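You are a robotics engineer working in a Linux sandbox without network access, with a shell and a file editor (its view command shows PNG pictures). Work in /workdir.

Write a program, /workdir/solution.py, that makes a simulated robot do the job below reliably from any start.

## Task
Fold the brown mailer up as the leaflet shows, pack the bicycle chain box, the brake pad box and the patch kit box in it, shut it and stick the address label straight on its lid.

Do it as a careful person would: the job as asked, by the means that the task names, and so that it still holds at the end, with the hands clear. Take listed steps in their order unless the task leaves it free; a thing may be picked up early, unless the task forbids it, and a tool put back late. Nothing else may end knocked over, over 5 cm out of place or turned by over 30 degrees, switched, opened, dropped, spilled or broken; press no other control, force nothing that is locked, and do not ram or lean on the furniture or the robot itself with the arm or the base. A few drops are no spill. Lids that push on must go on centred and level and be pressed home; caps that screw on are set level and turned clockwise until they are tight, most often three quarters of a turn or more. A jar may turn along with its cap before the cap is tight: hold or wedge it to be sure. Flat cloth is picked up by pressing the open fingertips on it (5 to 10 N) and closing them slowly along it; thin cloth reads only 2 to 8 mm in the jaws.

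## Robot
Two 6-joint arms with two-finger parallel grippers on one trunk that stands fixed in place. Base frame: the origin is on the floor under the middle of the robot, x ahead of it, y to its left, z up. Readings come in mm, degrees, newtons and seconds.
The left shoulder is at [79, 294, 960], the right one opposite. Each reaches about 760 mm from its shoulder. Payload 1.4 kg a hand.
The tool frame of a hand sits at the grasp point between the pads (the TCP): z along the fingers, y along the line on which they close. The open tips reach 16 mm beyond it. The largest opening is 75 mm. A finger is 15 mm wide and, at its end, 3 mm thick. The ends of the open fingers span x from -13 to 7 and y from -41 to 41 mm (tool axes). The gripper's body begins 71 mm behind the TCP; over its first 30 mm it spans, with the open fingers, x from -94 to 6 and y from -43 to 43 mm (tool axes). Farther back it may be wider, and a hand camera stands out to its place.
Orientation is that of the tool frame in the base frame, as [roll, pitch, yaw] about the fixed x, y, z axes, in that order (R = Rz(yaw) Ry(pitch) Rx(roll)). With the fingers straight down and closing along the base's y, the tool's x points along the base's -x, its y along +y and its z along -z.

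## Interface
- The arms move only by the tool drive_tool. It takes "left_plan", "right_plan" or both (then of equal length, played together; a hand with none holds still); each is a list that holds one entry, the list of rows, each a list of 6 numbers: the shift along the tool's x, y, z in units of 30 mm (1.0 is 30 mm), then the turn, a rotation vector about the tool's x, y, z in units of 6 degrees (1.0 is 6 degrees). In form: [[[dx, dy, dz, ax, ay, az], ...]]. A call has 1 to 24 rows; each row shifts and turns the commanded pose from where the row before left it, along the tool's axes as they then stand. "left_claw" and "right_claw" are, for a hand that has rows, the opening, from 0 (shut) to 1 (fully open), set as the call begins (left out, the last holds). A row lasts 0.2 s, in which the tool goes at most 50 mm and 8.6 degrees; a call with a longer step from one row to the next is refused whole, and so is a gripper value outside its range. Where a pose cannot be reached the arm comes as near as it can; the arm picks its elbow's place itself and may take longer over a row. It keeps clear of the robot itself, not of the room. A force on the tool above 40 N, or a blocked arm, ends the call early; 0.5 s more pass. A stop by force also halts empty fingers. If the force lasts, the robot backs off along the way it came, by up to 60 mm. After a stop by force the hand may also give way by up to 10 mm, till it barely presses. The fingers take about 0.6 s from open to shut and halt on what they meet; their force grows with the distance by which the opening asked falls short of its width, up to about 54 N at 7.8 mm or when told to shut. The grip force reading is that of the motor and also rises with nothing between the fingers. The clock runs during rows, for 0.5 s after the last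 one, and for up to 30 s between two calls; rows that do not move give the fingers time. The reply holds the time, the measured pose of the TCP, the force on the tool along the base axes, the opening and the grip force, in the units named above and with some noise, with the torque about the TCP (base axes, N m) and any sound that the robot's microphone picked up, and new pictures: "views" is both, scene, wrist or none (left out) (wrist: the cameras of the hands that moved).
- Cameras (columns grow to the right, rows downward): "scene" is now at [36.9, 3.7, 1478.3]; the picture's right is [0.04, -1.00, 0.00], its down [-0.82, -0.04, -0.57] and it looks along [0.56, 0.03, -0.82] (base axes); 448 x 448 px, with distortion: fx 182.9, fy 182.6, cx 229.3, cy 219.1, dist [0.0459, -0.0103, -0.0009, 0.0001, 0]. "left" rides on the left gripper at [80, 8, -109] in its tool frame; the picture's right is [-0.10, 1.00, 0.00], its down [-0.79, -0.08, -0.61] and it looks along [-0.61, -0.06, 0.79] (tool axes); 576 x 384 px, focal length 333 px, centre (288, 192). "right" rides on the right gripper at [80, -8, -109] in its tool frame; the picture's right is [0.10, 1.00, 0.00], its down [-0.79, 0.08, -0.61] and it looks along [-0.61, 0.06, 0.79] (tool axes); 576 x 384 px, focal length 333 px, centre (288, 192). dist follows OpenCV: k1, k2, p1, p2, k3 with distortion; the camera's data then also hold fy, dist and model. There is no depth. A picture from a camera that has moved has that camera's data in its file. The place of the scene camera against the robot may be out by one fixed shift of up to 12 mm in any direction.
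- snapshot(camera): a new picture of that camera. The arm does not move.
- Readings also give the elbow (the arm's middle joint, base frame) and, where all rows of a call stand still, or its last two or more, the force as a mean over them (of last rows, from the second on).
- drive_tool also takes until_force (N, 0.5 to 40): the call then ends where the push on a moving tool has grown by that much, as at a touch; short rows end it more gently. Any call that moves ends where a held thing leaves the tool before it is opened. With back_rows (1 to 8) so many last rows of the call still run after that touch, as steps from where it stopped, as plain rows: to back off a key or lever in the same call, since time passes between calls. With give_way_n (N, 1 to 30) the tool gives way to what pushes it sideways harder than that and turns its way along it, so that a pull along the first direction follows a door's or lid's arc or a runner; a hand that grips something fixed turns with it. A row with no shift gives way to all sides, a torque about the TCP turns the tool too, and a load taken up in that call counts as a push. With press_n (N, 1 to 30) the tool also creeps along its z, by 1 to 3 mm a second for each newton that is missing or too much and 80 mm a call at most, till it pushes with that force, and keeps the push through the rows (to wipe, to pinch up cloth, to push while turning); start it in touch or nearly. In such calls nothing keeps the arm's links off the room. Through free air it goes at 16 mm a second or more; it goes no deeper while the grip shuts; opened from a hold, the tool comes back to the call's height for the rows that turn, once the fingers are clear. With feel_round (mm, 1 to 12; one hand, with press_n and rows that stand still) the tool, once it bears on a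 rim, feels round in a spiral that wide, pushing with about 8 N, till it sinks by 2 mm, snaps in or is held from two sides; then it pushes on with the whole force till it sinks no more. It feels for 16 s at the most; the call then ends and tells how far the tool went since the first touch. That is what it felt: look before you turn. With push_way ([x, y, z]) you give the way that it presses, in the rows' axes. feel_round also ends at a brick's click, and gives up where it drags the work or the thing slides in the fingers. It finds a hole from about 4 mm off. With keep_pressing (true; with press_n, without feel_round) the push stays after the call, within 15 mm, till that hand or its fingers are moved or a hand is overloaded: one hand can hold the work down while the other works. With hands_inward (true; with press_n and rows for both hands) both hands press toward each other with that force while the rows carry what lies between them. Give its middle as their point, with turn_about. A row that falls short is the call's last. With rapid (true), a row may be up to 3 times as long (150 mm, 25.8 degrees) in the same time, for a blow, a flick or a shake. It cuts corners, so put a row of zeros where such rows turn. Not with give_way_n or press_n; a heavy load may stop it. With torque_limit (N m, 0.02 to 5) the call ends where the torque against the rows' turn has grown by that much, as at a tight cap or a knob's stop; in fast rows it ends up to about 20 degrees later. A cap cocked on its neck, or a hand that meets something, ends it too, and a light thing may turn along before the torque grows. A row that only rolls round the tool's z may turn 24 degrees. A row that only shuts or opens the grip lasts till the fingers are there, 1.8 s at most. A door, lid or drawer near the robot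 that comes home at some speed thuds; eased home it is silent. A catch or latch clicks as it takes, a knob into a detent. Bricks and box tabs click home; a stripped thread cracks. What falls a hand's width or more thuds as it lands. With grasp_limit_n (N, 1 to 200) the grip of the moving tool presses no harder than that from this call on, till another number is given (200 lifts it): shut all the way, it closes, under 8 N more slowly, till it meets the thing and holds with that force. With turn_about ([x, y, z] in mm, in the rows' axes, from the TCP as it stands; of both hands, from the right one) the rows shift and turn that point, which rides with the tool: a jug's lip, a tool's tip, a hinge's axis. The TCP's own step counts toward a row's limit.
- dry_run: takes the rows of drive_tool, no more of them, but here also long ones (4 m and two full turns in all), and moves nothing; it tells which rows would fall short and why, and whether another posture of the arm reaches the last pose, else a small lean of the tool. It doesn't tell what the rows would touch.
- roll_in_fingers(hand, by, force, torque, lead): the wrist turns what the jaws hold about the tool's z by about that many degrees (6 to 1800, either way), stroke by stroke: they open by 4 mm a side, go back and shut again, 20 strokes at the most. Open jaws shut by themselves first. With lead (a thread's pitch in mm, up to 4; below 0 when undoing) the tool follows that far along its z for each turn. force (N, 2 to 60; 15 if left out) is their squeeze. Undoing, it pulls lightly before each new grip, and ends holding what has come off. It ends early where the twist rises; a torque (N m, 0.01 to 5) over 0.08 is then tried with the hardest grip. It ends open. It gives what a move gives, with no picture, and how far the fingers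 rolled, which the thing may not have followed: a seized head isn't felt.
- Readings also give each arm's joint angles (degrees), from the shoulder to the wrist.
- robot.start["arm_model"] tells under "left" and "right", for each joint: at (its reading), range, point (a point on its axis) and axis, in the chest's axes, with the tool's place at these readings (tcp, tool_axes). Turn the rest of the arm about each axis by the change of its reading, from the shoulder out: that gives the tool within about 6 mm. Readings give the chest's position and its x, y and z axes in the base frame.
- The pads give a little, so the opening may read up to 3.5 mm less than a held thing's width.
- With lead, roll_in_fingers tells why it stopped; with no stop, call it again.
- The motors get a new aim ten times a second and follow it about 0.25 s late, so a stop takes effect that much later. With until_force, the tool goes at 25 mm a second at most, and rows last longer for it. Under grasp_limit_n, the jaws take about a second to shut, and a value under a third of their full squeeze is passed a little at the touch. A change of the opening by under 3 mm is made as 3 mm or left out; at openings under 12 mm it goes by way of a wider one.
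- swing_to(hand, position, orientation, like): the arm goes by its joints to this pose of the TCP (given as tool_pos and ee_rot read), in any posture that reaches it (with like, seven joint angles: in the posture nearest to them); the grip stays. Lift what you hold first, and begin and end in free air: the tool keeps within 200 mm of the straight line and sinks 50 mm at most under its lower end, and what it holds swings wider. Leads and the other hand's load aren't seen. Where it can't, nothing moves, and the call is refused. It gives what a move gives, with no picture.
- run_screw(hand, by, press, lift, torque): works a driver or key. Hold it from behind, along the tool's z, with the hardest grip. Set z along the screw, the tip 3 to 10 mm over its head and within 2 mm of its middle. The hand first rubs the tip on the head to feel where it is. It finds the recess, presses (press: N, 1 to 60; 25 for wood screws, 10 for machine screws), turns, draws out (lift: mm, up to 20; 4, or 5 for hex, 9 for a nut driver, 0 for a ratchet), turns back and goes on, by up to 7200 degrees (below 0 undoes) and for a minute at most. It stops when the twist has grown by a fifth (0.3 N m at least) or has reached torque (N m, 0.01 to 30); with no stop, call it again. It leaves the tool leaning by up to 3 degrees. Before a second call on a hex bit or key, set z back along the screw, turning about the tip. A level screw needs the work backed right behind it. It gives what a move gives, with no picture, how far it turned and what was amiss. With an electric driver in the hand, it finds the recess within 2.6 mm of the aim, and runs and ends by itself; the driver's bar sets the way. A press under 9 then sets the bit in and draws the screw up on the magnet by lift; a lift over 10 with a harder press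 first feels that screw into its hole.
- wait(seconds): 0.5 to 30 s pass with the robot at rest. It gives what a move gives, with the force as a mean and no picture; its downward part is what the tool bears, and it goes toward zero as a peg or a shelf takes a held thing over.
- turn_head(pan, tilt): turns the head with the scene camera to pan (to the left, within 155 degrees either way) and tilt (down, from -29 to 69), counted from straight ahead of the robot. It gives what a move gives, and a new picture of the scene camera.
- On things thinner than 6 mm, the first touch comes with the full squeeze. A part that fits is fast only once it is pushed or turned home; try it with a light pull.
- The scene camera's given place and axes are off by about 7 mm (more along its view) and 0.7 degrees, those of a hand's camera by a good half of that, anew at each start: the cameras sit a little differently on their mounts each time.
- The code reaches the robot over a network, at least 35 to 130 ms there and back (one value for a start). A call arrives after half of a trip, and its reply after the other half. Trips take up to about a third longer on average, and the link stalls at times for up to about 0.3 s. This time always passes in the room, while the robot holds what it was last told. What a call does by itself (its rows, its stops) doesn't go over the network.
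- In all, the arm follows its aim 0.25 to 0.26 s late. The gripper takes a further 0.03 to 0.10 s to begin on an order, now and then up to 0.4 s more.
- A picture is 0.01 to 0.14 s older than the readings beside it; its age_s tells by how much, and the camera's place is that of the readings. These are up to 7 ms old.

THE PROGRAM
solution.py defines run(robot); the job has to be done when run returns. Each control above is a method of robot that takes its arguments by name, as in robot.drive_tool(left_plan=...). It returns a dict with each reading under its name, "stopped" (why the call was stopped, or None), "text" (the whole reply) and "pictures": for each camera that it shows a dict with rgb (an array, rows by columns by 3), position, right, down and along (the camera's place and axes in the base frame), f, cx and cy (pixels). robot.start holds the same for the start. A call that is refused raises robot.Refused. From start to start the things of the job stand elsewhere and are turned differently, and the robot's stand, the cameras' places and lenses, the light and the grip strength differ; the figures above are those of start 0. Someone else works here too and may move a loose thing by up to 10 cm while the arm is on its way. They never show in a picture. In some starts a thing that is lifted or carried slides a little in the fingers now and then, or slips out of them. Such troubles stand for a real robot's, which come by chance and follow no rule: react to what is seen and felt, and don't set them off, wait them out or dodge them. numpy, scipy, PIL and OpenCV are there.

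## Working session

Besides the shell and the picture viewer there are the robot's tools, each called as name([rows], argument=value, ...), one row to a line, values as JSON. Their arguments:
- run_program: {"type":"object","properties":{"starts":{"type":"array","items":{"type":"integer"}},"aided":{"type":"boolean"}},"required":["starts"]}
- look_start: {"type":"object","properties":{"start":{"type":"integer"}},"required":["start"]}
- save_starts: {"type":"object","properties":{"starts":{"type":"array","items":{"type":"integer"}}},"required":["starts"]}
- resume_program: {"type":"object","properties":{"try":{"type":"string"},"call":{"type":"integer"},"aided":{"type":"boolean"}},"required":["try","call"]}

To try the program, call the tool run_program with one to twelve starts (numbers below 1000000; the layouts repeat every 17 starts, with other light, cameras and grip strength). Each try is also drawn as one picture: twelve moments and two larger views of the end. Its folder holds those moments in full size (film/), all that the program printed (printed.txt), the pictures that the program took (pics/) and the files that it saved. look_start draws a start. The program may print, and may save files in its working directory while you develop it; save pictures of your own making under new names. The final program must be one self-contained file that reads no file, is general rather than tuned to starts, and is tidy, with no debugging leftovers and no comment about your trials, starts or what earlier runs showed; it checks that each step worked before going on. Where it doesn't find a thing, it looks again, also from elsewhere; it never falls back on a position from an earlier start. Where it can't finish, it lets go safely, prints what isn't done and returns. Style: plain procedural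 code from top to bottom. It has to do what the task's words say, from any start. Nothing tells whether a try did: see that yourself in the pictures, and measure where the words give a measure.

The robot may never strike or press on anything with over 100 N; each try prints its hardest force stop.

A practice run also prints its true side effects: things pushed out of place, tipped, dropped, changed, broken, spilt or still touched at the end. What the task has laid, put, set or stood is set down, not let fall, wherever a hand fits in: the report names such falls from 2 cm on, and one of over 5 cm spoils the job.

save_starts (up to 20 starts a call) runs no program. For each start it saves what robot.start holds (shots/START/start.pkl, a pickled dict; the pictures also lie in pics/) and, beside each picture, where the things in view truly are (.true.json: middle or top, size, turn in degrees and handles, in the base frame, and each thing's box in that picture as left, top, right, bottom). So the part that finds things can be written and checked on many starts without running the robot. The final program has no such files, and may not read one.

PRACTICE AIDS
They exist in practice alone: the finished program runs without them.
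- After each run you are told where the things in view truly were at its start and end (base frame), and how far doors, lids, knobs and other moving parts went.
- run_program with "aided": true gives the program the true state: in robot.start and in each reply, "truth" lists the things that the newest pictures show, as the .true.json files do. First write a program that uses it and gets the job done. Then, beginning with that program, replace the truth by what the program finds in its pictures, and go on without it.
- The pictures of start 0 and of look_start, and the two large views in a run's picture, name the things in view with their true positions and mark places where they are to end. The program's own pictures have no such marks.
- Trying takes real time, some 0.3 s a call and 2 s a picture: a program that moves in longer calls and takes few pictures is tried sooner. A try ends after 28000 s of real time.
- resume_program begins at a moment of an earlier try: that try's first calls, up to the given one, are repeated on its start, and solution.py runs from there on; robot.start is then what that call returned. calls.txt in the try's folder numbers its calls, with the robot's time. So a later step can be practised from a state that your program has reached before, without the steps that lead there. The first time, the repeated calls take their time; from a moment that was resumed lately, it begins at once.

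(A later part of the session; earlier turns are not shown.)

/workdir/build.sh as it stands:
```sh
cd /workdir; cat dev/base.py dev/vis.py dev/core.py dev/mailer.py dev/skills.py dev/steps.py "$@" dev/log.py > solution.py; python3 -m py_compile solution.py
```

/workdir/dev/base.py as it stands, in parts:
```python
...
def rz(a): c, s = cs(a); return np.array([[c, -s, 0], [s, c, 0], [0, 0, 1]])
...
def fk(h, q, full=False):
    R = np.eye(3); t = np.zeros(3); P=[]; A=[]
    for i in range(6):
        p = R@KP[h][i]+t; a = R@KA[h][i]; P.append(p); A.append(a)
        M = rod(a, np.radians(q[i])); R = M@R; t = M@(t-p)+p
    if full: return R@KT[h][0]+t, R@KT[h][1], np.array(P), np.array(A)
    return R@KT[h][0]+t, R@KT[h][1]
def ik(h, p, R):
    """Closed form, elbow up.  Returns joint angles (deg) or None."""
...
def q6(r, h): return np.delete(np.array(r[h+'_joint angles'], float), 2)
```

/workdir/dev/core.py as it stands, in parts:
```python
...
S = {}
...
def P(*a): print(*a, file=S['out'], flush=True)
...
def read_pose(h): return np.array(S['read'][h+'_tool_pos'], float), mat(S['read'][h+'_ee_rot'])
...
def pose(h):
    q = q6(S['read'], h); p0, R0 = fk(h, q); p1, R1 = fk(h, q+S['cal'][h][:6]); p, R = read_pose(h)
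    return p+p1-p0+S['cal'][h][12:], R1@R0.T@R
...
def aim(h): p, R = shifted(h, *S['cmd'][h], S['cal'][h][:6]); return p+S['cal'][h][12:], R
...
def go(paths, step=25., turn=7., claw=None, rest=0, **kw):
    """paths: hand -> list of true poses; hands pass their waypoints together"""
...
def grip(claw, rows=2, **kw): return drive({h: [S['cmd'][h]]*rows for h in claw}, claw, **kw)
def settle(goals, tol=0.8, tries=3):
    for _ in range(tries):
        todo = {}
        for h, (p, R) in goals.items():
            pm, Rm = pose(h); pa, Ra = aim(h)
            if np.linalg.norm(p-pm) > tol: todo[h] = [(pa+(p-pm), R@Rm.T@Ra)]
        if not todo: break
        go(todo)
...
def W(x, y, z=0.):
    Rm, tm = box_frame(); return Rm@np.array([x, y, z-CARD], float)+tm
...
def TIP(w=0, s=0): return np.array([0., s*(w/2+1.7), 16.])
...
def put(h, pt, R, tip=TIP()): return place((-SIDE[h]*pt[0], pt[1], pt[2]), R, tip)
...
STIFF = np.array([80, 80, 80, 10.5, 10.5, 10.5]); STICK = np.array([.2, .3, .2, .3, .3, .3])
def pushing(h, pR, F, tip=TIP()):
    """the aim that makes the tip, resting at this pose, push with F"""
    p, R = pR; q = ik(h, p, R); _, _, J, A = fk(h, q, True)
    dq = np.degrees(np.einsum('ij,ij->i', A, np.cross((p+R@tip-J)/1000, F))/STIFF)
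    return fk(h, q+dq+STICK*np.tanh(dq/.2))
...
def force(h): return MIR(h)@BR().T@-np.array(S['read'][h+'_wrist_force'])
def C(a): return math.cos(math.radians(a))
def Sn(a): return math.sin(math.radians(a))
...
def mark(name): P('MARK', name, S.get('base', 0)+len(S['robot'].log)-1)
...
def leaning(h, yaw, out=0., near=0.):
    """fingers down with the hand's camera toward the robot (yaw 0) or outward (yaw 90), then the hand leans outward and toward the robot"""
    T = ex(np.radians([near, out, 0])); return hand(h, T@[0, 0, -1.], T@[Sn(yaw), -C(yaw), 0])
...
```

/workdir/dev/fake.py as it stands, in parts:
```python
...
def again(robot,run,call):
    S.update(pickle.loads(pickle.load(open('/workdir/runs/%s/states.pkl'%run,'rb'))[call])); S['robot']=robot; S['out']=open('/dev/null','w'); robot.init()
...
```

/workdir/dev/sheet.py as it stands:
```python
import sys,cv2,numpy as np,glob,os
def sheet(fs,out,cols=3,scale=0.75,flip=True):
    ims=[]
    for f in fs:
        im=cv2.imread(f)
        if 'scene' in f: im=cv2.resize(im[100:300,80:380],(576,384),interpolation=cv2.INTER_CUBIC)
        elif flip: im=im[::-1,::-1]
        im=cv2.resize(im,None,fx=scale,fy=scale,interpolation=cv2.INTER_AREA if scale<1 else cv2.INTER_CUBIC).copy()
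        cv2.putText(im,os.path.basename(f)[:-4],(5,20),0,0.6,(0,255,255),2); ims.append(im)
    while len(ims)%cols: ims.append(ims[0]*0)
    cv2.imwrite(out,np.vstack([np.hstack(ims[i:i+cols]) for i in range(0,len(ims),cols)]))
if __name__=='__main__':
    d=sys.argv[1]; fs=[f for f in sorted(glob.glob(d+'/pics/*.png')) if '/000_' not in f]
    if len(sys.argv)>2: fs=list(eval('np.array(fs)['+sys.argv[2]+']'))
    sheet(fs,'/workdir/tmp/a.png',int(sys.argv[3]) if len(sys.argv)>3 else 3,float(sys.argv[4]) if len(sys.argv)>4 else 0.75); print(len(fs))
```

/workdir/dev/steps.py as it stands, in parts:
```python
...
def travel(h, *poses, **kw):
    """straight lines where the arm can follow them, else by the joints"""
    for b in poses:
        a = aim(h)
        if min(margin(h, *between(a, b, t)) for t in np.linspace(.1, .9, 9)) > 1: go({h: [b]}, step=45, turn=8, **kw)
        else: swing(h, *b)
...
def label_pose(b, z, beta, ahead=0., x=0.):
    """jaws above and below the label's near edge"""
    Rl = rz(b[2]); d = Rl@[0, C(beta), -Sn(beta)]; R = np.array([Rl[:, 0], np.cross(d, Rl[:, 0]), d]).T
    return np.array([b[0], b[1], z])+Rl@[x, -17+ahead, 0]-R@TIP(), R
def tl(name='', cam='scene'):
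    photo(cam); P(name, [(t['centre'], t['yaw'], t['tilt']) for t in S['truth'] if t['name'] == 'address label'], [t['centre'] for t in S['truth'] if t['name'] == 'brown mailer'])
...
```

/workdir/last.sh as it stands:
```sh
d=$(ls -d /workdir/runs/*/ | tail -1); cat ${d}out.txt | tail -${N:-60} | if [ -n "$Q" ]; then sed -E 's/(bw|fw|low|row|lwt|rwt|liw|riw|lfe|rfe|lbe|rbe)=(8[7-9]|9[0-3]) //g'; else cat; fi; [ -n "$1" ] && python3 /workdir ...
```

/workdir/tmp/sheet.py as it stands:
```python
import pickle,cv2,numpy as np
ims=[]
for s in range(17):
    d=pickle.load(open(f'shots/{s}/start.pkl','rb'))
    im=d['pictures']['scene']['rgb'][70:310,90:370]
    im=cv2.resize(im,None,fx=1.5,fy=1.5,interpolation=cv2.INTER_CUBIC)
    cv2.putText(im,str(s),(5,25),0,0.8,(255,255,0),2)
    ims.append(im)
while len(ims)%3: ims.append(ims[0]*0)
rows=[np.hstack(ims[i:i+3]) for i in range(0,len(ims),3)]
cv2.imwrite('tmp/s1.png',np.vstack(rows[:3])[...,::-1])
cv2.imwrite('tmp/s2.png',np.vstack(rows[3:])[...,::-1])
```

View /workdir/tmp/a.png

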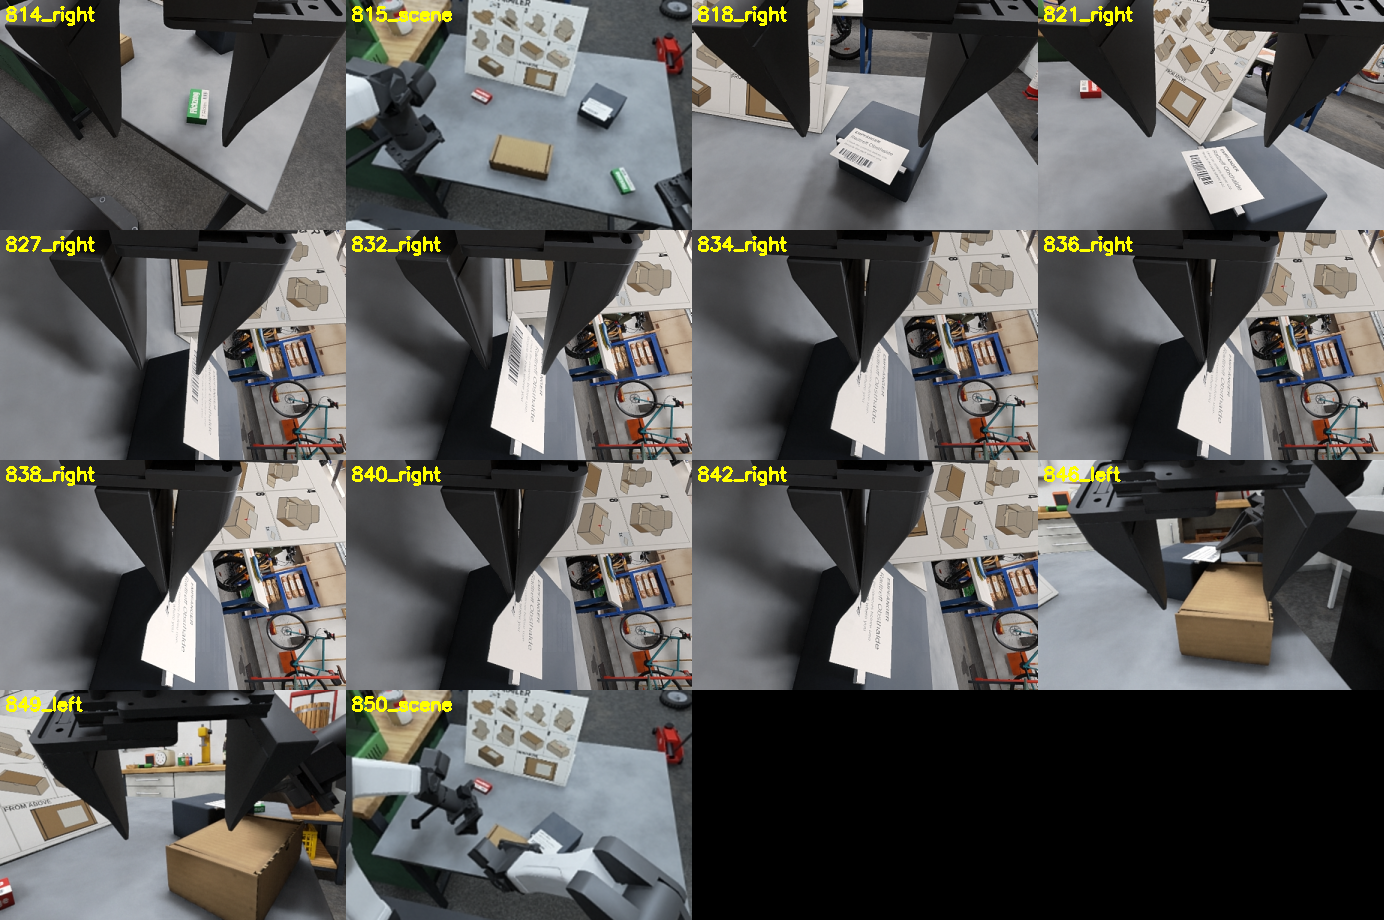

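```bash
cd /workdir; python3 - <<'E'
import cv2,numpy as np
d='runs/069_start12/pics/'
def c(f,y0,y1,x0,x1): return cv2.resize(cv2.imread(d+f)[::-1,::-1][y0:y1,x0:x1],(600,500),interpolation=cv2.INTER_CUBIC)
cv2.imwrite('tmp/a.png',np.hstack([c('821_right.png',217,384,210,410),c('834_right.png',184,384,170,410)]))
E
sed -n '745,756p' runs/069_start12/calls.txt | cut -c1-150; grep -n "" runs/069_start12/calls.txt | tail -40 | cut -c1-100 | head -25
```

```text
745 877.4 s snapshot
746 879.0 s drive_tool
747 879.9 s drive_tool
748 880.7 s drive_tool
749 881.5 s drive_tool
750 881.9 s snapshot
751 885.5 s drive_tool
752 885.6 s snapshot
753 887.0 s drive_tool
754 887.1 s snapshot
755 888.5 s drive_tool
756 888.6 s snapshot
729:729 864.7 s swing_to
730:730 864.8 s snapshot
731:731 864.9 s snapshot
732:732 865.0 s snapshot
733:733 865.1 s snapshot
734:734 867.6 s drive_tool
735:735 868.8 s drive_tool
736:736 868.9 s snapshot
737:737 870.3 s swing_to
738:738 871.3 s drive_tool
739:739 871.5 s snapshot
740:740 873.7 s drive_tool
741:741 874.9 s drive_tool
742:742 875.7 s drive_tool
743:743 876.5 s drive_tool
744:744 877.3 s drive_tool
745:745 877.4 s snapshot
746:746 879.0 s drive_tool
747:747 879.9 s drive_tool
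748:748 880.7 s drive_tool
749:749 881.5 s drive_tool
750:750 881.9 s snapshot
751:751 885.5 s drive_tool
752:752 885.6 s snapshot
753:753 887.0 s drive_tool
```

View /workdir/tmp/a.png

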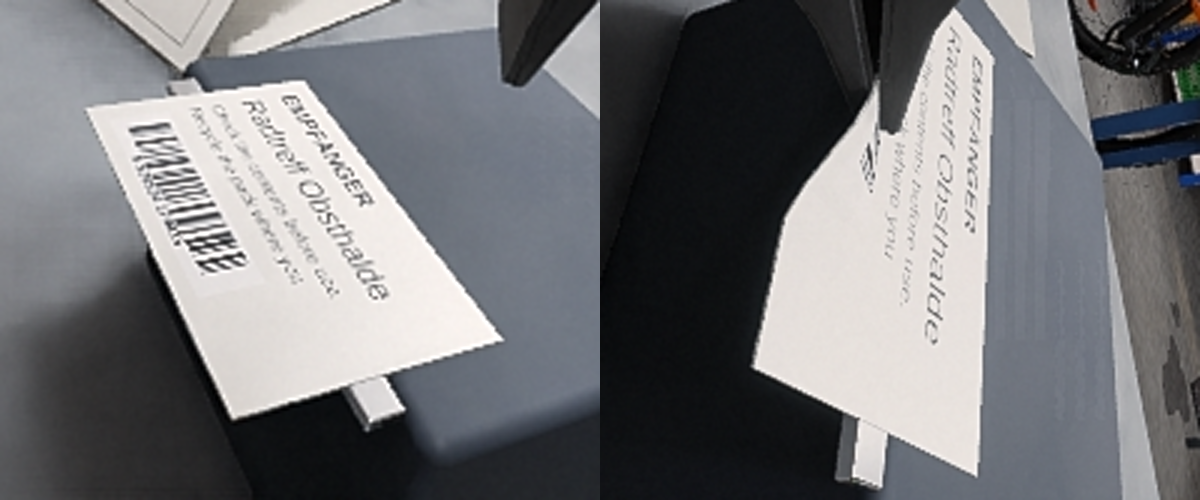

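```bash
cd /workdir && cat > dev/e43.py <<'E'
def main(robot):
    again(robot,'069_start12',752); b=np.array([615,-127,-114.])+S['gauge']; h='right'
    for s,phi in ((0,35),(5,50),(12,60),(20,62),(30,62),(40,62),(50,62),(65,55)):
        l=11+s; ahead=l*(1-C(phi)); pR=label_pose(b,826+l*Sn(phi)+3,phi-5,ahead)
        go({h:[pR]},step=5,turn=5,rest=1); tl('peel %d %s %s'%(s,force(h),pose(h)[0]-pR[0]),h)
    mark('taken')
    c=W(20,0); B=np.array([c[0],c[1],S['box'][2]])
    t=[t for t in S['truth'] if t['name']=='address label']
    if t and t[0]['centre'][2]<845: return
    travel('right',label_pose(B,806+70,30)); mark('above')
    for o in ((90,40,0),):
        R=leaning('left',*o); travel('left',put('left',(130,10,110),R)); grip({'left':75}); tl('side','left')
    tl('scene')
E
python3 dev/fake.py dev/e43.py; sh build.sh dev/e43.py
```

```text
reach right  -99 [197.9 201.5 136.7] q=None
gap travel 7 body/m5
calls 12
```

resume_program(try="069_start12", call=752, aided=true)

```text
start 12: the program ran to its end; ended at 897 s after 16 calls; force stops 0; side effects: post label is still touched; picture: runs/070_start12/film.png
truly, at the start (base frame, mm): brown mailer middle [404.0, 88.0, 751.0], turned -74.0 degrees; bicycle chain box middle [394.0, 456.0, 760.0], turned -21.0 degrees; brown mailer inside top [408.0, 89.0, 753.0], turned -74.0 degrees; brake pad box middle [646.0, 288.0, 759.0], turned -110.0 degrees; patch kit box middle [405.0, -228.0, 760.0], turned 27.0 degrees; address label middle [615.0, -127.0, 826.0], turned -114.0 degrees; brown mailer left wall top middle [363.0, 229.0, 751.0], turned to -0.0 degrees (shut 90.0, open 0.0); brown mailer left inner wall middle [355.0, 258.0, 751.0], turned to -0.0 degrees (shut 90.0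, open 0.0); brown mailer left outer wall middle [372.0, 199.0, 751.0], turned to -0.0 degrees (shut 90.0, open 0.0); brown mailer left front ear middle [302.0, 169.0, 751.0], turned to -0.0 degrees (shut 90.0, open 0.0); brown mailer right front ear middle [361.0, -35.0, 751.0], turned to -0.0 degrees (shut 90.0, open 0.0); brown mailer left back ear middle [447.0, 211.0, 751.0], turned to 0.0 degrees (shut 90.0, open 0.0); brown mailer front wall middle [331.0, 67.0, 751.0], turned to 0.0 degrees (shut 90.0, open 0.0); brown mailer right outer wall middle [436.0, -24.0, 751.0], turned to -0.0 degrees (shut 90.0, open 0.0); brown mailer right wall top middle [445.0, -53.0, 751.0], turned to -0.0 degrees (shut 90.0, open 0.0); brown mailer right inner wall middle [453.0, -82.0, 751.0], turned to -0.0 degrees (shut 90.0, open 0.0)
truly, at the end (base frame, mm): brake pad box middle [646.0, 288.0, 759.0], turned -110.0 degrees; patch kit box middle [405.0, -228.0, 760.0], turned 27.0 degrees; address label middle [615.0, -129.0, 834.0], turned -114.0 degrees; label feeder middle [663.0, -149.0, 787.0], turned -114.0 degrees; brown mailer right wall top middle [408.0, -3.0, 806.0], turned to 90.2 degrees (shut 90.0, open 0.0); brown mailer right outer wall middle [408.0, -6.0, 779.0], turned to 89.5 degrees (shut 90.0, open 0.0); brown mailer right inner wall middle [408.0, 1.0, 780.0], turned to 89.0 degrees (shut 90.0, open 0.0); brown mailer lid middle [410.0, 83.0, 804.0], turned to 91.5 degrees (shut 90.0, open 0.0); brown mailer left wall top middle [411.0, 168.0, 806.0], turned to 94.0 degrees (shut 90.0, open 0.0); brown mailer left inner wall middle [411.0, 164.0, 779.0], turned to 85.2 degrees (shut 90.0, open 0.0); brown mailer front wall middle [360.0, 84.0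, 779.0], turned to 89.3 degrees (shut 90.0, open 0.0); mailer leaflet middle [833.0, 176.0, 883.0], turned -96.0 degrees
truly, parts that move: brown mailer left wall top turns from 90 (shut) to 0 (open) degrees: -0 at the start, -0 to 94 on the way, 94 at the end; brown mailer left inner wall turns from 90 (shut) to 0 (open) degrees: -0 at the start, -0 to 85.2 on the way, 85.2 at the end; brown mailer left outer wall turns from 90 (shut) to 0 (open) degrees: -0 at the start, -0 to -0 on the way, -0 at the end; brown mailer left front ear turns from 90 (shut) to 0 (open) degrees: -0 at the start, -0 to -0 on the way, -0 at the end; brown mailer right front ear turns from 90 (shut) to 0 (open) degrees: -0 at the start, -0 to -0 on the way, -0 at the end; brown mailer left back ear turns from 90 (shut) to 0 (open) degrees: 0 at the start, 0 to 0 on the way, 0 at the end; brown mailer front wall turns from 90 (shut) to 0 (open) degrees: 0 at the start, 0 to 89.3 on the way, 89.3 at the end; brown mailer right outer wall turns from 90 (shut) to 0 (open) degrees: -0 at the start, -0 to 89.5 on the way, 89.5 at the end
```

```bash
cd /workdir && Q=1 N=70 sh last.sh '1:24' 4 0.55
```

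```text
peel 0 [ 0.4 -0.4  2. ] [-0.7  0.7 -8.2] [([615.0, -128.0, 830.0], -114.0, 0)] []
peel 5 [-1.8  1.3  3.5] [ -2.9   1.8 -13.1] [([615.0, -128.0, 833.0], -114.0, 0)] []
peel 12 [-2.   3.9  5.2] [ -6.7   3.2 -19.5] [([615.0, -129.0, 834.0], -114.0, 0)] []
peel 20 [2.3 1.  2. ] [ -9.8   3.4 -25.8] [([615.0, -129.0, 834.0], -114.0, 0)] []
peel 30 [-1.3  4.2  3.4] [-14.4   5.6 -32.7] [([615.0, -129.0, 834.0], -114.0, 0)] []
SHORT ['hat pose from this posture; short by 4.0 mm and 0.0 degrees)']
peel 40 [1.3 0.9 4. ] [-19.9   7.5 -42.9] [([615.0, -129.0, 834.0], -114.0, 0)] []
SHORT ['hat pose from this posture; short by 5.0 mm and 0.0 degrees)']
peel 50 [1.8 0.2 3.5] [-22.8  10.6 -47.1] [([615.0, -129.0, 834.0], -114.0, 0)] []
peel 65 [ 2.6 -2.2  5.4] [-26.3   9.7 -55.1] [([615.0, -129.0, 834.0], -114.0, 0)] []
MARK taken 768
8
```

View /workdir/tmp/a.png

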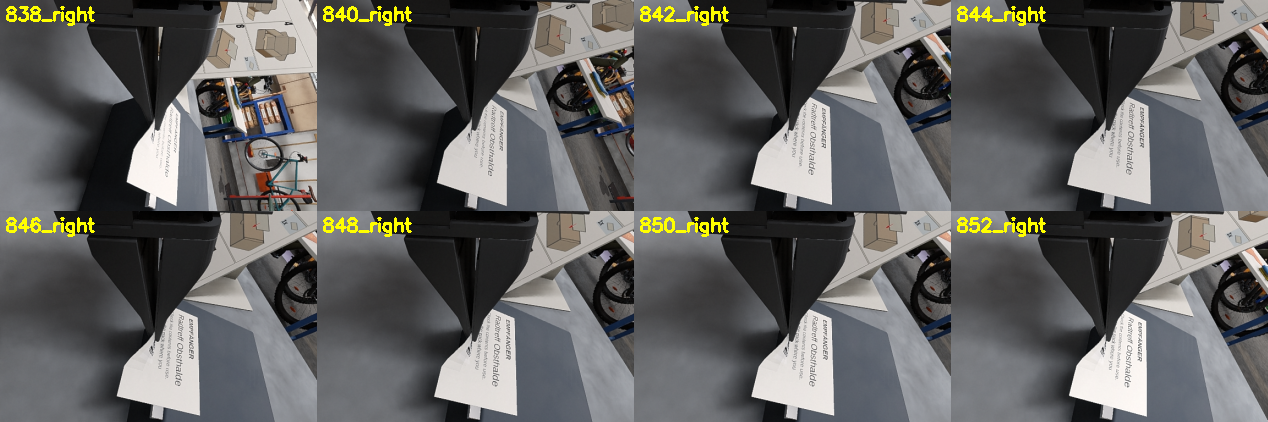

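```bash
cd /workdir && cat > tmp/f1.py <<'E'
exec(open('/workdir/dev/plan.py').read())
for run,rng in (('069_start12',range(752,762)),('070_start12',range(752,769))):
  st=pickle.load(open(f'runs/{run}/states.pkl','rb'))
  for c in rng:
    if c not in st: continue
    s=pickle.loads(st[c]); S.update(s); h='right'
    if c%2: continue
    q=q6(S['read'],h); qc=ik(h,*S['cmd'][h]); qa=ik(h,*read_pose(h))
    if qc is None: print(c,'none',q); continue
    d=qc-qa; p,R,J,A=fk(h,qa,True); tip=p+R@TIP(); Jv=np.cross(A,(tip-J)/1000); tau=np.radians(d)*STIFF
    F=np.linalg.lstsq(Jv,tau,rcond=None)[0]
    print(c,'q',qa,'lag',d,'tau',tau,'F',F,'read',S['read'][h+'_wrist_force'],S['read'][h+'_ft_torque'])
E
python3 tmp/f1.py
```

```text
752 q [ 34.6  55.6  80.    0.8 136.9 -51.3] lag [-0.1  0.3  0.2  0.2 -0.2  0.2] tau [-0.1  0.4  0.2  0.  -0.   0. ] F [ 0.1 -0.1 -0.7] read [-1.0, -0.2, 0.4] [-0.06, -0.03, 0.04]
754 q [ 34.9  55.2  81.3  -1.1 136.9 -51.8] lag [ 0.7 -1.2  0.9  2.2  0.3  1.6] tau [ 1.  -1.7  1.2  0.4  0.1  0.3] F [-8.1 -0.8  4. ] read [6.1, -0.1, -1.7] [-0.14, 0.0, 0.21]
756 q [ 35.4  53.5  83.6  -0.8 136.1 -50.8] lag [ 1.8 -1.4  0.9  2.8  2.1  2.3] tau [ 2.5 -2.   1.2  0.5  0.4  0.4] F [-11.6   0.7   5.5] read [9.8, -0.6, -3.1] [-0.17, 0.01, 0.31]
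758 q [ 37.2  51.2  86.4   2.3 136.9 -48.3] lag [ 2.1 -2.2  0.5  2.4  2.7  2.4] tau [ 2.9 -3.1  0.7  0.4  0.5  0.4] F [-12.5   1.1   7.8] read [12.0, -1.2, -4.9] [-0.2, 0.03, 0.35]
760 q [ 38.5  48.5  86.4  12.1 134.9 -45. ] lag [ 1.2 -4.5 -0.9 -0.6  5.  -0.3] tau [ 1.7 -6.3 -1.2 -0.1  0.9 -0.1] F [-9.5  0.1 13.8] read [7.3, 0.0, -10.5] [-0.06, 0.1, 0.06]
752 q [ 34.6  55.6  80.    0.9 136.9 -51.3] lag [-0.1  0.3  0.2  0.2 -0.2  0.2] tau [-0.1  0.4  0.3  0.  -0.   0. ] F [-0.1 -0.2 -0.7] read [0.4, 0.3, 0.4] [-0.1, -0.02, 0.04]
754 q [ 34.6  55.5  79.7   1.5 136.7 -51.4] lag [-0.1 -1.2  0.3  0.4 -0.2 -0.2] tau [-0.2 -1.6  0.4  0.1 -0.  -0. ] F [-3.3 -1.2  3.2] read [0.4, 0.4, -2.0] [0.03, -0.04, -0.03]
756 q [ 31.4  56.8  64.3  28.4 123.3 -44.9] lag [-0.1 -0.7 -1.1  1.1  1.2 -0.1] tau [-0.1 -0.9 -1.6  0.2  0.2 -0. ] F [1.5 0.3 1.9] read [-1.3, -1.8, -3.5] [0.07, -0.05, -0.06]
758 q [ 28.8  64.   43.9  49.5 113.9 -43. ] lag [-0.1 -1.  -1.2  0.3  2.1 -0.5] tau [-0.1 -1.4 -1.7  0.1  0.4 -0.1] F [1.  0.1 2.9] read [-3.9, -1.9, -5.2] [-0.03, 0.01, -0.08]
760 q [ 28.   68.6  33.5  57.6 111.7 -42.8] lag [-0.1 -1.3 -1.7  0.   2.6 -1. ] tau [-0.1 -1.8 -2.4  0.   0.5 -0.2] F [1.9 0.3 3.8] read [-1.0, 2.3, -2.0] [0.11, 0.0, -0.04]
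762 q [ 27.7  72.   25.9  62.9 110.8 -42.9] lag [-0.3 -0.7 -4.1  0.5  3.3 -1.4] tau [-0.4 -1.  -5.7  0.1  0.6 -0.2] F [7.6 1.7 3. ] read [-4.2, -1.2, -3.4] [0.17, 0.0, -0.08]
764 none [ 27.6  77.5  14.8  69.4 110.2 -42.8]
766 none [ 27.5  77.5  13.7  69.7 110.  -42.8]
768 q [ 28.9  62.5  46.   48.7 114.5 -43.5] lag [ -0.9   0.8 -10.7   3.9   4.9  -2.7] tau [ -1.2   1.2 -14.9   0.7   0.9  -0.5] F [27.9  6.7 -0.6] read [2.3, 2.6, -5.4] [0.3, 0.03, -0.12]
```

```bash
cd /workdir && cat > dev/e43.py <<'E'
def main(robot):
    again(robot,'069_start12',752); b=np.array([615,-127,-114.])+S['gauge']; h='right'; Rl=rz(b[2]); R=label_pose(b,826,45)[1]
    tipw=lambda: pose(h)[0]+pose(h)[1]@TIP()
    t0=tipw()
    for th,f in ((70,2),(90,4),(110,4),(110,7),(110,10),(130,7),(130,10),(130,13),(100,14),(100,17)):
        d=Rl@[0,-C(th),Sn(th)]
        go({h:[pushing(h,(tipw()-R@TIP(),R),f*d)]},step=5,turn=4,rest=3); tl('peel %d %d %s %s'%(th,f,Rl.T@-np.array(S['read'][h+'_wrist_force']),Rl.T@(tipw()-t0)),h)
        if tipw()[2]-t0[2]>50: break
    mark('taken')
    c=W(20,0); B=np.array([c[0],c[1],S['box'][2]])
    t=[t for t in S['truth'] if t['name']=='address label']
    if t and t[0]['centre'][2]<845: return
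    travel('right',label_pose(b,900,35),label_pose(B,806+70,30)); mark('above')
    for o in ((90,40,0),):
        R=leaning('left',*o); travel('left',put('left',(140,10,110),R)); grip({'left':75}); tl('side','left')
    tl('scene')
E
sh build.sh dev/e43.py
```

```text
(no output)
```

resume_program(try="069_start12", call=752, aided=true)

```text
start 12: the program ran to its end; ended at 915 s after 24 calls; force stops 0; side effects: post label is still touched; picture: runs/071_start12/film.png
truly, at the start (base frame, mm): brown mailer middle [404.0, 88.0, 751.0], turned -74.0 degrees; bicycle chain box middle [394.0, 456.0, 760.0], turned -21.0 degrees; brown mailer inside top [408.0, 89.0, 753.0], turned -74.0 degrees; brake pad box middle [646.0, 288.0, 759.0], turned -110.0 degrees; patch kit box middle [405.0, -228.0, 760.0], turned 27.0 degrees; address label middle [615.0, -127.0, 826.0], turned -114.0 degrees; brown mailer left wall top middle [363.0, 229.0, 751.0], turned to -0.0 degrees (shut 90.0, open 0.0); brown mailer left inner wall middle [355.0, 258.0, 751.0], turned to -0.0 degrees (shut 90.0, open 0.0); brown mailer left outer wall middle [372.0, 199.0, 751.0], turned to -0.0 degrees (shut 90.0, open 0.0); brown mailer left front ear middle [302.0, 169.0, 751.0], turned to -0.0 degrees (shut 90.0, open 0.0); brown mailer right front ear middle [361.0, -35.0, 751.0], turned to -0.0 degrees (shut 90.0, open 0.0); brown mailer left back ear middle [447.0, 211.0, 751.0], turned to 0.0 degrees (shut 90.0, open 0.0); brown mailer front wall middle [331.0, 67.0, 751.0], turned to 0.0 degrees (shut 90.0, open 0.0); brown mailer right outer wall middle [436.0, -24.0, 751.0], turned to -0.0 degrees (shut 90.0, open 0.0); brown mailer right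 wall top middle [445.0, -53.0, 751.0], turned to -0.0 degrees (shut 90.0, open 0.0); brown mailer right inner wall middle [453.0, -82.0, 751.0], turned to -0.0 degrees (shut 90.0, open 0.0)
truly, at the end (base frame, mm): brake pad box middle [646.0, 288.0, 759.0], turned -110.0 degrees; address label middle [405.0, 21.0, 831.0], turned -117.0 degrees; brown mailer right wall top middle [356.0, 30.0, 806.0], turned to 90.2 degrees (shut 90.0, open 0.0); brown mailer right lid wing middle [360.0, 39.0, 784.0], turned to 92.9 degrees (shut 90.0, open 0.0); brown mailer right inner wall middle [357.0, 34.0, 780.0], turned to 89.1 degrees (shut 90.0, open 0.0); brown mailer right outer wall middle [354.0, 27.0, 779.0], turned to 89.5 degrees (shut 90.0, open 0.0); brown mailer left wall top middle [415.0, 190.0, 806.0], turned to 94.0 degrees (shut 90.0, open 0.0); brown mailer right front ear middle [329.0, 40.0, 778.0], turned to 89.4 degrees (shut 90.0, open 0.0); brown mailer lid middle [386.0, 110.0, 804.0], turned to 91.5 degrees (shut 90.0, open 0.0); brown mailer back wall middle [431.0, 93.0, 779.0], turned to 91.1 degrees (shut 90.0, open 0.0); brown mailer left outer wall middle [416.0, 193.0, 779.0], turned to 89.5 degrees (shut 90.0, open 0.0); brown mailer left lid wing middle [413.0, 181.0, 784.0], turned to 92.2 degrees (shut 90.0, open 0.0); label feeder middle [452.0, -4.0, 787.0], turned -117.0 degrees; brown mailer left inner wall middle [414.0, 187.0, 779.0], turned to 85.2 degrees (shut 90.0, open 0.0); brown mailer tuck flap middle [342.0, 126.0, 778.0], turned to 88.0 degrees (shut 90.0, open 0.0); brown mailer front wall middle [339.0, 127.0, 779.0], turned to 89.3 degrees (shut 90.0, open 0.0)
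truly, parts that move: brown mailer left wall top turns from 90 (shut) to 0 (open) degrees: -0 at the start, -0 to 94 on the way, 94 at the end; brown mailer left inner wall turns from 90 (shut) to 0 (open) degrees: -0 at the start, -0 to 85.2 on the way, 85.2 at the end; brown mailer left outer wall turns from 90 (shut) to 0 (open) degrees: -0 at the start, -0 to 89.5 on the way, 89.5 at the end; brown mailer left front ear turns from 90 (shut) to 0 (open) degrees: -0 at the start, -0 to -0 on the way, -0 at the end; brown mailer right front ear turns from 90 (shut) to 0 (open) degrees: -0 at the start, -0 to 89.4 on the way, 89.4 at the end; brown mailer left back ear turns from 90 (shut) to 0 (open) degrees: 0 at the start, 0 to 0 on the way, 0 at the end; brown mailer front wall turns from 90 (shut) to 0 (open) degrees: 0 at the start, 0 to 89.3 on the way, 89.3 at the end; brown mailer right outer wall turns from 90 (shut) to 0 (open) degrees: -0 at the start, -0 to 89.5 on the way, 89.5 at the end
```

```bash
cd /workdir && Q=1 N=70 sh last.sh '0:24' 4 0.55
```

```text
peel 70 2 [-2.3  0.8  2.7] [-2.2  0.1  2. ] [([615.0, -128.0, 832.0], -114.0, 0)] []
peel 90 4 [ 0.3 -0.3  4.5] [-1.5  0.7  2.9] [([615.0, -128.0, 832.0], -114.0, 0)] []
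peel 110 4 [-1.4  1.1  4.6] [0.6 2.9 3. ] [([615.0, -128.0, 833.0], -114.0, 0)] []
peel 110 7 [0.5 4.1 6.1] [1.2 3.5 4.1] [([615.0, -128.0, 833.0], -114.0, 0)] []
peel 110 10 [-0.7  3.6  8.5] [1.7 6.9 9.8] [([618.0, -130.0, 837.0], -114.0, 2)] []
peel 130 7 [-0.5  5.3  5.8] [1.9 7.3 9.2] [([618.0, -130.0, 837.0], -114.0, 2)] []
peel 130 10 [0.2 4.2 6.8] [ 2.2 13.  17.4] [([623.0, -132.0, 843.0], -114.0, 6)] []
peel 130 13 [ 0.1  1.4 10.8] [ 3.5 38.7 44. ] [([646.0, -143.0, 864.0], -114.0, 21)] []
peel 100 14 [-1.9 -1.  14.6] [ 3.7 52.5 58. ] [([659.0, -149.0, 874.0], -113.0, 30)] []
MARK taken 770
MARK above 772
side [([405.0, 21.0, 831.0], -117.0, 0)] []
scene [([405.0, 21.0, 831.0], -117.0, 0)] []
12
```

View /workdir/tmp/a.png

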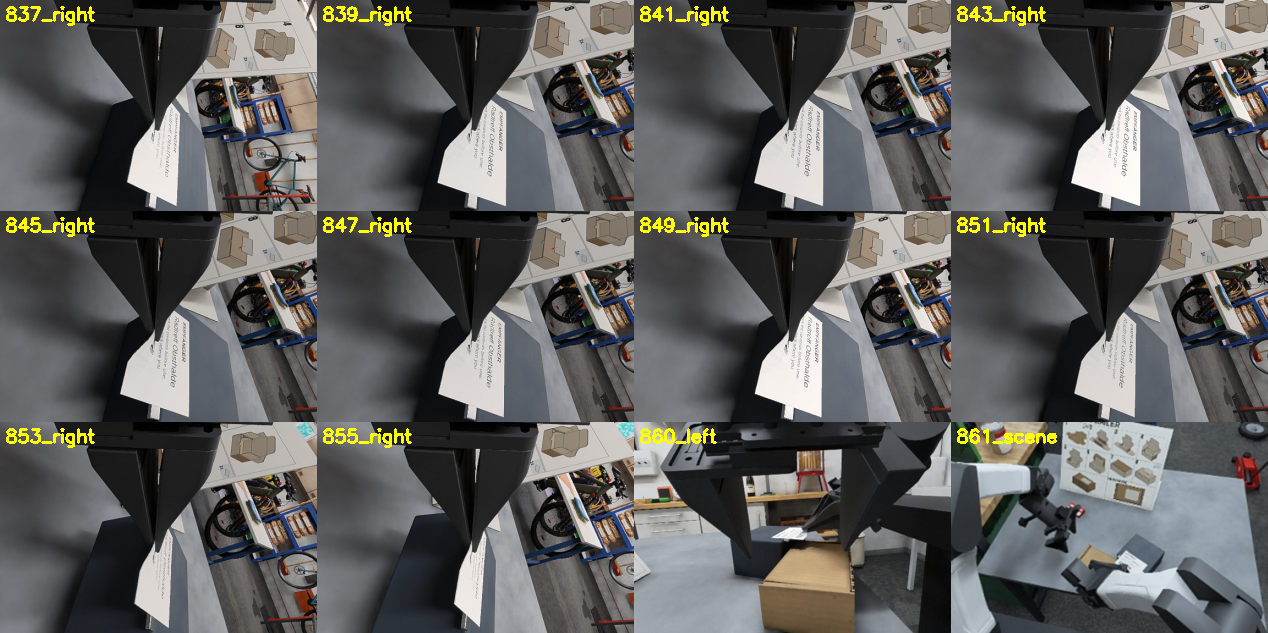

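```bash
cd /workdir; cat > dev/e43.py <<'E'
def main(robot):
    again(robot,'069_start12',739); b=np.array([615,-127,-114.])+S['gauge']; h='right'; Rl=rz(b[2]); R=label_pose(b,826,0)[1]
    at_ = lambda ahead, dz=0: label_pose(b, 825.3+dz, 0, ahead)
    travel(h, at_(-50, 70)); go({h: [at_(-35)]}, claw={h: 24}); settle({h: at_(-35)}); tl('pre', h); e = aim(h)[0]-pose(h)[0]
    go({h: [(at_(3)[0]+e, at_(0)[1])]}, step=10, rest=1); settle({h: at_(3)},.5); tl('in', h); mark('in'); grip({h: 8}, 3); tl('8',h); grip({h: 0}, 6, grasp_limit_n=200); tl('shut %.1f' % S['read'][h+'_width'], h)
    tipw=lambda: pose(h)[0]+pose(h)[1]@TIP()
    t0=tipw(); mark('shut')
    for th,f in ((0,2),(0,4),(0,6),(0,8),(-30,4),(-30,8),(20,3),(60,2),(90,2),(90,4),(90,6)):
        d=Rl@[0,-C(th),Sn(th)]
        r=go({h:[pushing(h,(tipw()-R@TIP(),R),f*d)]},step=5,turn=4,rest=3); tl('peel %d %d %s %s'%(th,f,Rl.T@-np.array(S['read'][h+'_wrist_force']),Rl.T@(tipw()-t0)),h)
        P([t['centre'] for t in S['truth'] if 'feeder' in t['name']])
        if np.linalg.norm(tipw()-t0)>40: break
    P(r['text'])
E
sh build.sh dev/e43.py
```

```text
(no output)
```

resume_program(try="069_start12", call=739, aided=true)

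```text
start 12: the program ran to its end; ended at 907 s after 35 calls; force stops 0; side effects: none; picture: runs/072_start12/film.png
truly, at the start (base frame, mm): brown mailer middle [404.0, 88.0, 751.0], turned -74.0 degrees; bicycle chain box middle [394.0, 456.0, 760.0], turned -21.0 degrees; brown mailer inside top [408.0, 89.0, 753.0], turned -74.0 degrees; brake pad box middle [646.0, 288.0, 759.0], turned -110.0 degrees; patch kit box middle [405.0, -228.0, 760.0], turned 27.0 degrees; address label middle [615.0, -127.0, 826.0], turned -114.0 degrees; brown mailer left wall top middle [363.0, 229.0, 751.0], turned to -0.0 degrees (shut 90.0, open 0.0); brown mailer left inner wall middle [355.0, 258.0, 751.0], turned to -0.0 degrees (shut 90.0, open 0.0); brown mailer left outer wall middle [372.0, 199.0, 751.0], turned to -0.0 degrees (shut 90.0, open 0.0); brown mailer left front ear middle [302.0, 169.0, 751.0], turned to -0.0 degrees (shut 90.0, open 0.0); brown mailer right front ear middle [361.0, -35.0, 751.0], turned to -0.0 degrees (shut 90.0, open 0.0); brown mailer left back ear middle [447.0, 211.0, 751.0], turned to 0.0 degrees (shut 90.0, open 0.0); brown mailer front wall middle [331.0, 67.0, 751.0], turned to 0.0 degrees (shut 90.0, open 0.0); brown mailer right outer wall middle [436.0, -24.0, 751.0], turned to -0.0 degrees (shut 90.0, open 0.0); brown mailer right wall top middle [445.0, -53.0, 751.0], turned to -0.0 degrees (shut 90.0, open 0.0); brown mailer right inner wall middle [453.0, -82.0, 751.0], turned to -0.0 degrees (shut 90.0, open 0.0)
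truly, at the end (base frame, mm): brake pad box middle [646.0, 288.0, 759.0], turned -110.0 degrees; patch kit box middle [405.0, -228.0, 760.0], turned 27.0 degrees; address label middle [615.0, -127.0, 825.0], turned -114.0 degrees; label feeder middle [663.0, -149.0, 787.0], turned -114.0 degrees; brown mailer right wall top middle [426.0, 10.0, 806.0], turned to 94.2 degrees (shut 90.0, open 0.0); brown mailer right outer wall middle [425.0, 7.0, 779.0], turned to 89.5 degrees (shut 90.0, open 0.0); brown mailer right inner wall middle [427.0, 14.0, 779.0], turned to 85.1 degrees (shut 90.0, open 0.0); brown mailer lid middle [443.0, 94.0, 804.0], turned to 91.5 degrees (shut 90.0, open 0.0); brown mailer front wall middle [395.0, 104.0, 779.0], turned to 89.4 degrees (shut 90.0, open 0.0); brown mailer left wall top middle [460.0, 177.0, 806.0], turned to 94.0 degrees (shut 90.0, open 0.0); brown mailer left inner wall middle [459.0, 173.0, 779.0], turned to 85.2 degrees (shut 90.0, open 0.0); mailer leaflet middle [833.0, 176.0, 883.0], turned -96.0 degrees
truly, parts that move: brown mailer left wall top turns from 90 (shut) to 0 (open) degrees: -0 at the start, -0 to 94 on the way, 94 at the end; brown mailer left inner wall turns from 90 (shut) to 0 (open) degrees: -0 at the start, -0 to 85.2 on the way, 85.2 at the end; brown mailer left outer wall turns from 90 (shut) to 0 (open) degrees: -0 at the start, -0 to -0 on the way, -0 at the end; brown mailer left front ear turns from 90 (shut) to 0 (open) degrees: -0 at the start, -0 to -0 on the way, -0 at the end; brown mailer right front ear turns from 90 (shut) to 0 (open) degrees: -0 at the start, -0 to -0 on the way, -0 at the end; brown mailer left back ear turns from 90 (shut) to 0 (open) degrees: 0 at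 the start, 0 to 0 on the way, 0 at the end; brown mailer front wall turns from 90 (shut) to 0 (open) degrees: 0 at the start, 0 to 89.4 on the way, 89.4 at the end; brown mailer right outer wall turns from 90 (shut) to 0 (open) degrees: -0 at the start, -0 to 90.4 on the way, 89.5 at the end
```

```bash
cd /workdir && Q=1 N=70 sh last.sh '1:17' 4 0.55 | cut -c1-170
```

```text
pre [([615.0, -127.0, 825.0], -114.0, 0)] []
in [([615.0, -131.0, 816.0], -114.0, 0)] []
MARK in 750
STOP stopped in row 3 (right hand): the arm was blocked (hand on something 
8 [([615.0, -127.0, 825.0], -114.0, 0)] []
shut 0.0 [([615.0, -127.0, 825.0], -114.0, 0)] []
MARK shut 754
peel 0 2 [-1.7  0.  -1.5] [ 0.9 -3.  -2.6] [([615.0, -127.0, 825.0], -114.0, 0)] []
[[663.0, -149.0, 787.0]]
peel 0 4 [ 1.1 -2.4 -1.4] [-0.4 -6.5 -2.6] [([615.0, -127.0, 825.0], -114.0, 0)] []
[[663.0, -149.0, 787.0]]
peel 0 6 [ 0.1 -0.1 -0.8] [ -2.6 -13.8  -2.8] [([615.0, -127.0, 825.0], -114.0, 0)] []
[[663.0, -149.0, 787.0]]
peel 0 8 [ 0.5 -0.6 -1.1] [-10.  -28.8  -2.6] [([615.0, -127.0, 825.0], -114.0, 0)] []
[[663.0, -149.0, 787.0]]
peel -30 4 [-1.4 -1.4 -4.7] [ -8.2 -30.8  -4. ] [([615.0, -127.0, 825.0], -114.0, 0)] []
[[663.0, -149.0, 787.0]]
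peel -30 8 [ 0.6 -4.8 -7.5] [ -6.8 -36.3  -4.8] [([615.0, -127.0, 825.0], -114.0, 0)] []
[[663.0, -149.0, 787.0]]
peel 20 3 [-0.7 -0.1 -0.9] [ -6.5 -38.8  -1.4] [([615.0, -127.0, 825.0], -114.0, 0)] []
[[663.0, -149.0, 787.0]]
peel 60 2 [-0.1 -0.5  2.1] [ -5.9 -39.1   1.1] [([615.0, -127.0, 825.0], -114.0, 0)] []
[[663.0, -149.0, 787.0]]
peel 90 2 [ 1.2 -0.5  1. ] [ -6.  -37.3   6. ] [([615.0, -127.0, 825.0], -114.0, 0)] []
[[663.0, -149.0, 787.0]]
peel 90 4 [0.7 0.4 0.8] [ -9.  -35.4  20.3] [([615.0, -127.0, 825.0], -114.0, 0)] []
[[663.0, -149.0, 787.0]]
time: 906.8
left_tool_pos: [220.9, 298.3, 961.9]
left_ee_rot: [-178.0, -3.9, 153.7]
left_wrist_force: [-0.4, -0.7, -0.2]
left_mean force: [0.04, -0.22, 0.03]
left_ft_torque: [0.03, 0.02, -0.02]
left_width: 0.0
left_gripper_force: 33.5
left_joint angles: [5.6, -11.4, 0.0, 119.7, 75.9, 89.5, -20.7]
left_elbow: [28.0, 303.0, 1218.9]
right_tool_pos: [564.0, -81.6, 862.7]
right_ee_rot: [-88.5, 2.4, -113.2]
right_wrist_force: [-0.1, 0.8, -0.8]
right_mean force: [0.77, 1.3, -1.88]
right_ft_torque: [-0.01, 0.0, 0.01]
right_width: 0.0
right_gripper_force: 46.5
right_joint angles: [41.4, 68.5, 0.0, 88.3, -70.3, 154.6, -90.8]
right_elbow: [259.1, -124.1, 1057.2]
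right joints allow a turn about the tool's z of: [200.0, -20.0]
chest position: [0.2, 0.1, 959.9]
chest axes: [[1.0, 0.0, 0.0], [0.0, 1.0, 0.0], [0.0, 0.0, 1.0]]
head pan, tilt: [12.5, 56.7]
stops so far: 1
14
```

View /workdir/tmp/a.png

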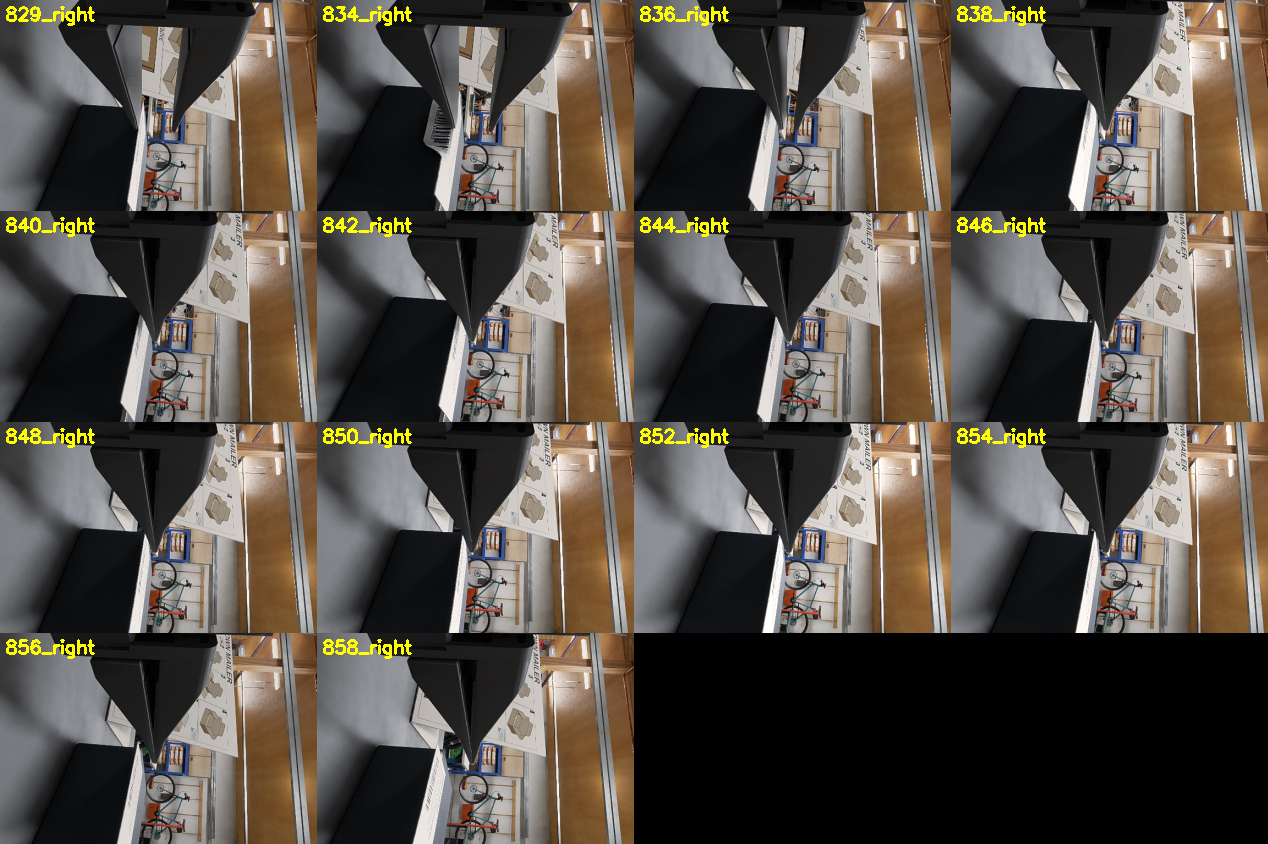

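```bash
cd /workdir && python3 - <<'E'
import pickle,glob
for d in sorted(glob.glob('runs/0*')):
    if not d.endswith('start12'): continue
    try: L=pickle.load(open(d+'/log.pkl','rb'))
    except Exception as e: continue
    seq=[]
    for i,(n,k,r) in enumerate(L):
        for t in r.get('truth') or []:
            if t['name']=='address label':
                v=(tuple(t['centre']),tuple(t['foot_top_z']),t['tilt'])
                if not seq or seq[-1][1]!=v: seq.append((i,v))
    if seq and int(d[5:8]) in (24,25,26,27,28,29,30,31,32,45,56,61,62,63,65,66): print(d,seq[:4])
E
python3 - <<'E'
import cv2,numpy as np
def c(f,y0,y1,x0,x1): 
    im=cv2.imread(f)[::-1,::-1][y0:y1,x0:x1]; im=(255*(im/255.)**.6).astype(np.uint8); return cv2.resize(im,(500,500),interpolation=cv2.INTER_CUBIC)
cv2.imwrite('/workdir/tmp/a.png',np.hstack([c('/workdir/runs/072_start12/pics/834_right.png',190,384,130,324),c('/workdir/runs/071_start12/pics/847_right.png',190,384,190,384),c('/workdir/runs/069_start12/pics/818_right.png',180,360,220,400)]))
E
```

```text
runs/029_start12 [(0, ((615.0, -127.0, 826.0), (825.0, 826.0), 0))]
runs/030_start12 [(0, ((615.0, -127.0, 826.0), (825.0, 826.0), 0))]
runs/031_start12 [(0, ((615.0, -127.0, 826.0), (825.0, 826.0), 0))]
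runs/032_start12 [(0, ((615.0, -127.0, 826.0), (825.0, 826.0), 0))]
runs/045_start12 [(0, ((615.0, -127.0, 826.0), (825.0, 826.0), 0)), (100, ((616.0, -127.0, 820.0), (815.0, 826.0), 0)), (102, ((615.0, -127.0, 823.0), (821.0, 826.0), 0)), (103, ((615.0, -127.0, 825.0), (825.0, 826.0), 0))]
runs/056_start12 [(0, ((615.0, -127.0, 825.0), (825.0, 826.0), 0))]
runs/061_start12 [(0, ((615.0, -127.0, 825.0), (825.0, 826.0), 0))]
runs/062_start12 [(0, ((615.0, -127.0, 825.0), (825.0, 826.0), 0))]
runs/063_start12 [(0, ((615.0, -127.0, 825.0), (825.0, 826.0), 0))]
runs/065_start12 [(0, ((615.0, -127.0, 825.0), (825.0, 826.0), 0))]
runs/066_start12 [(0, ((615.0, -127.0, 825.0), (825.0, 826.0), 0))]
```

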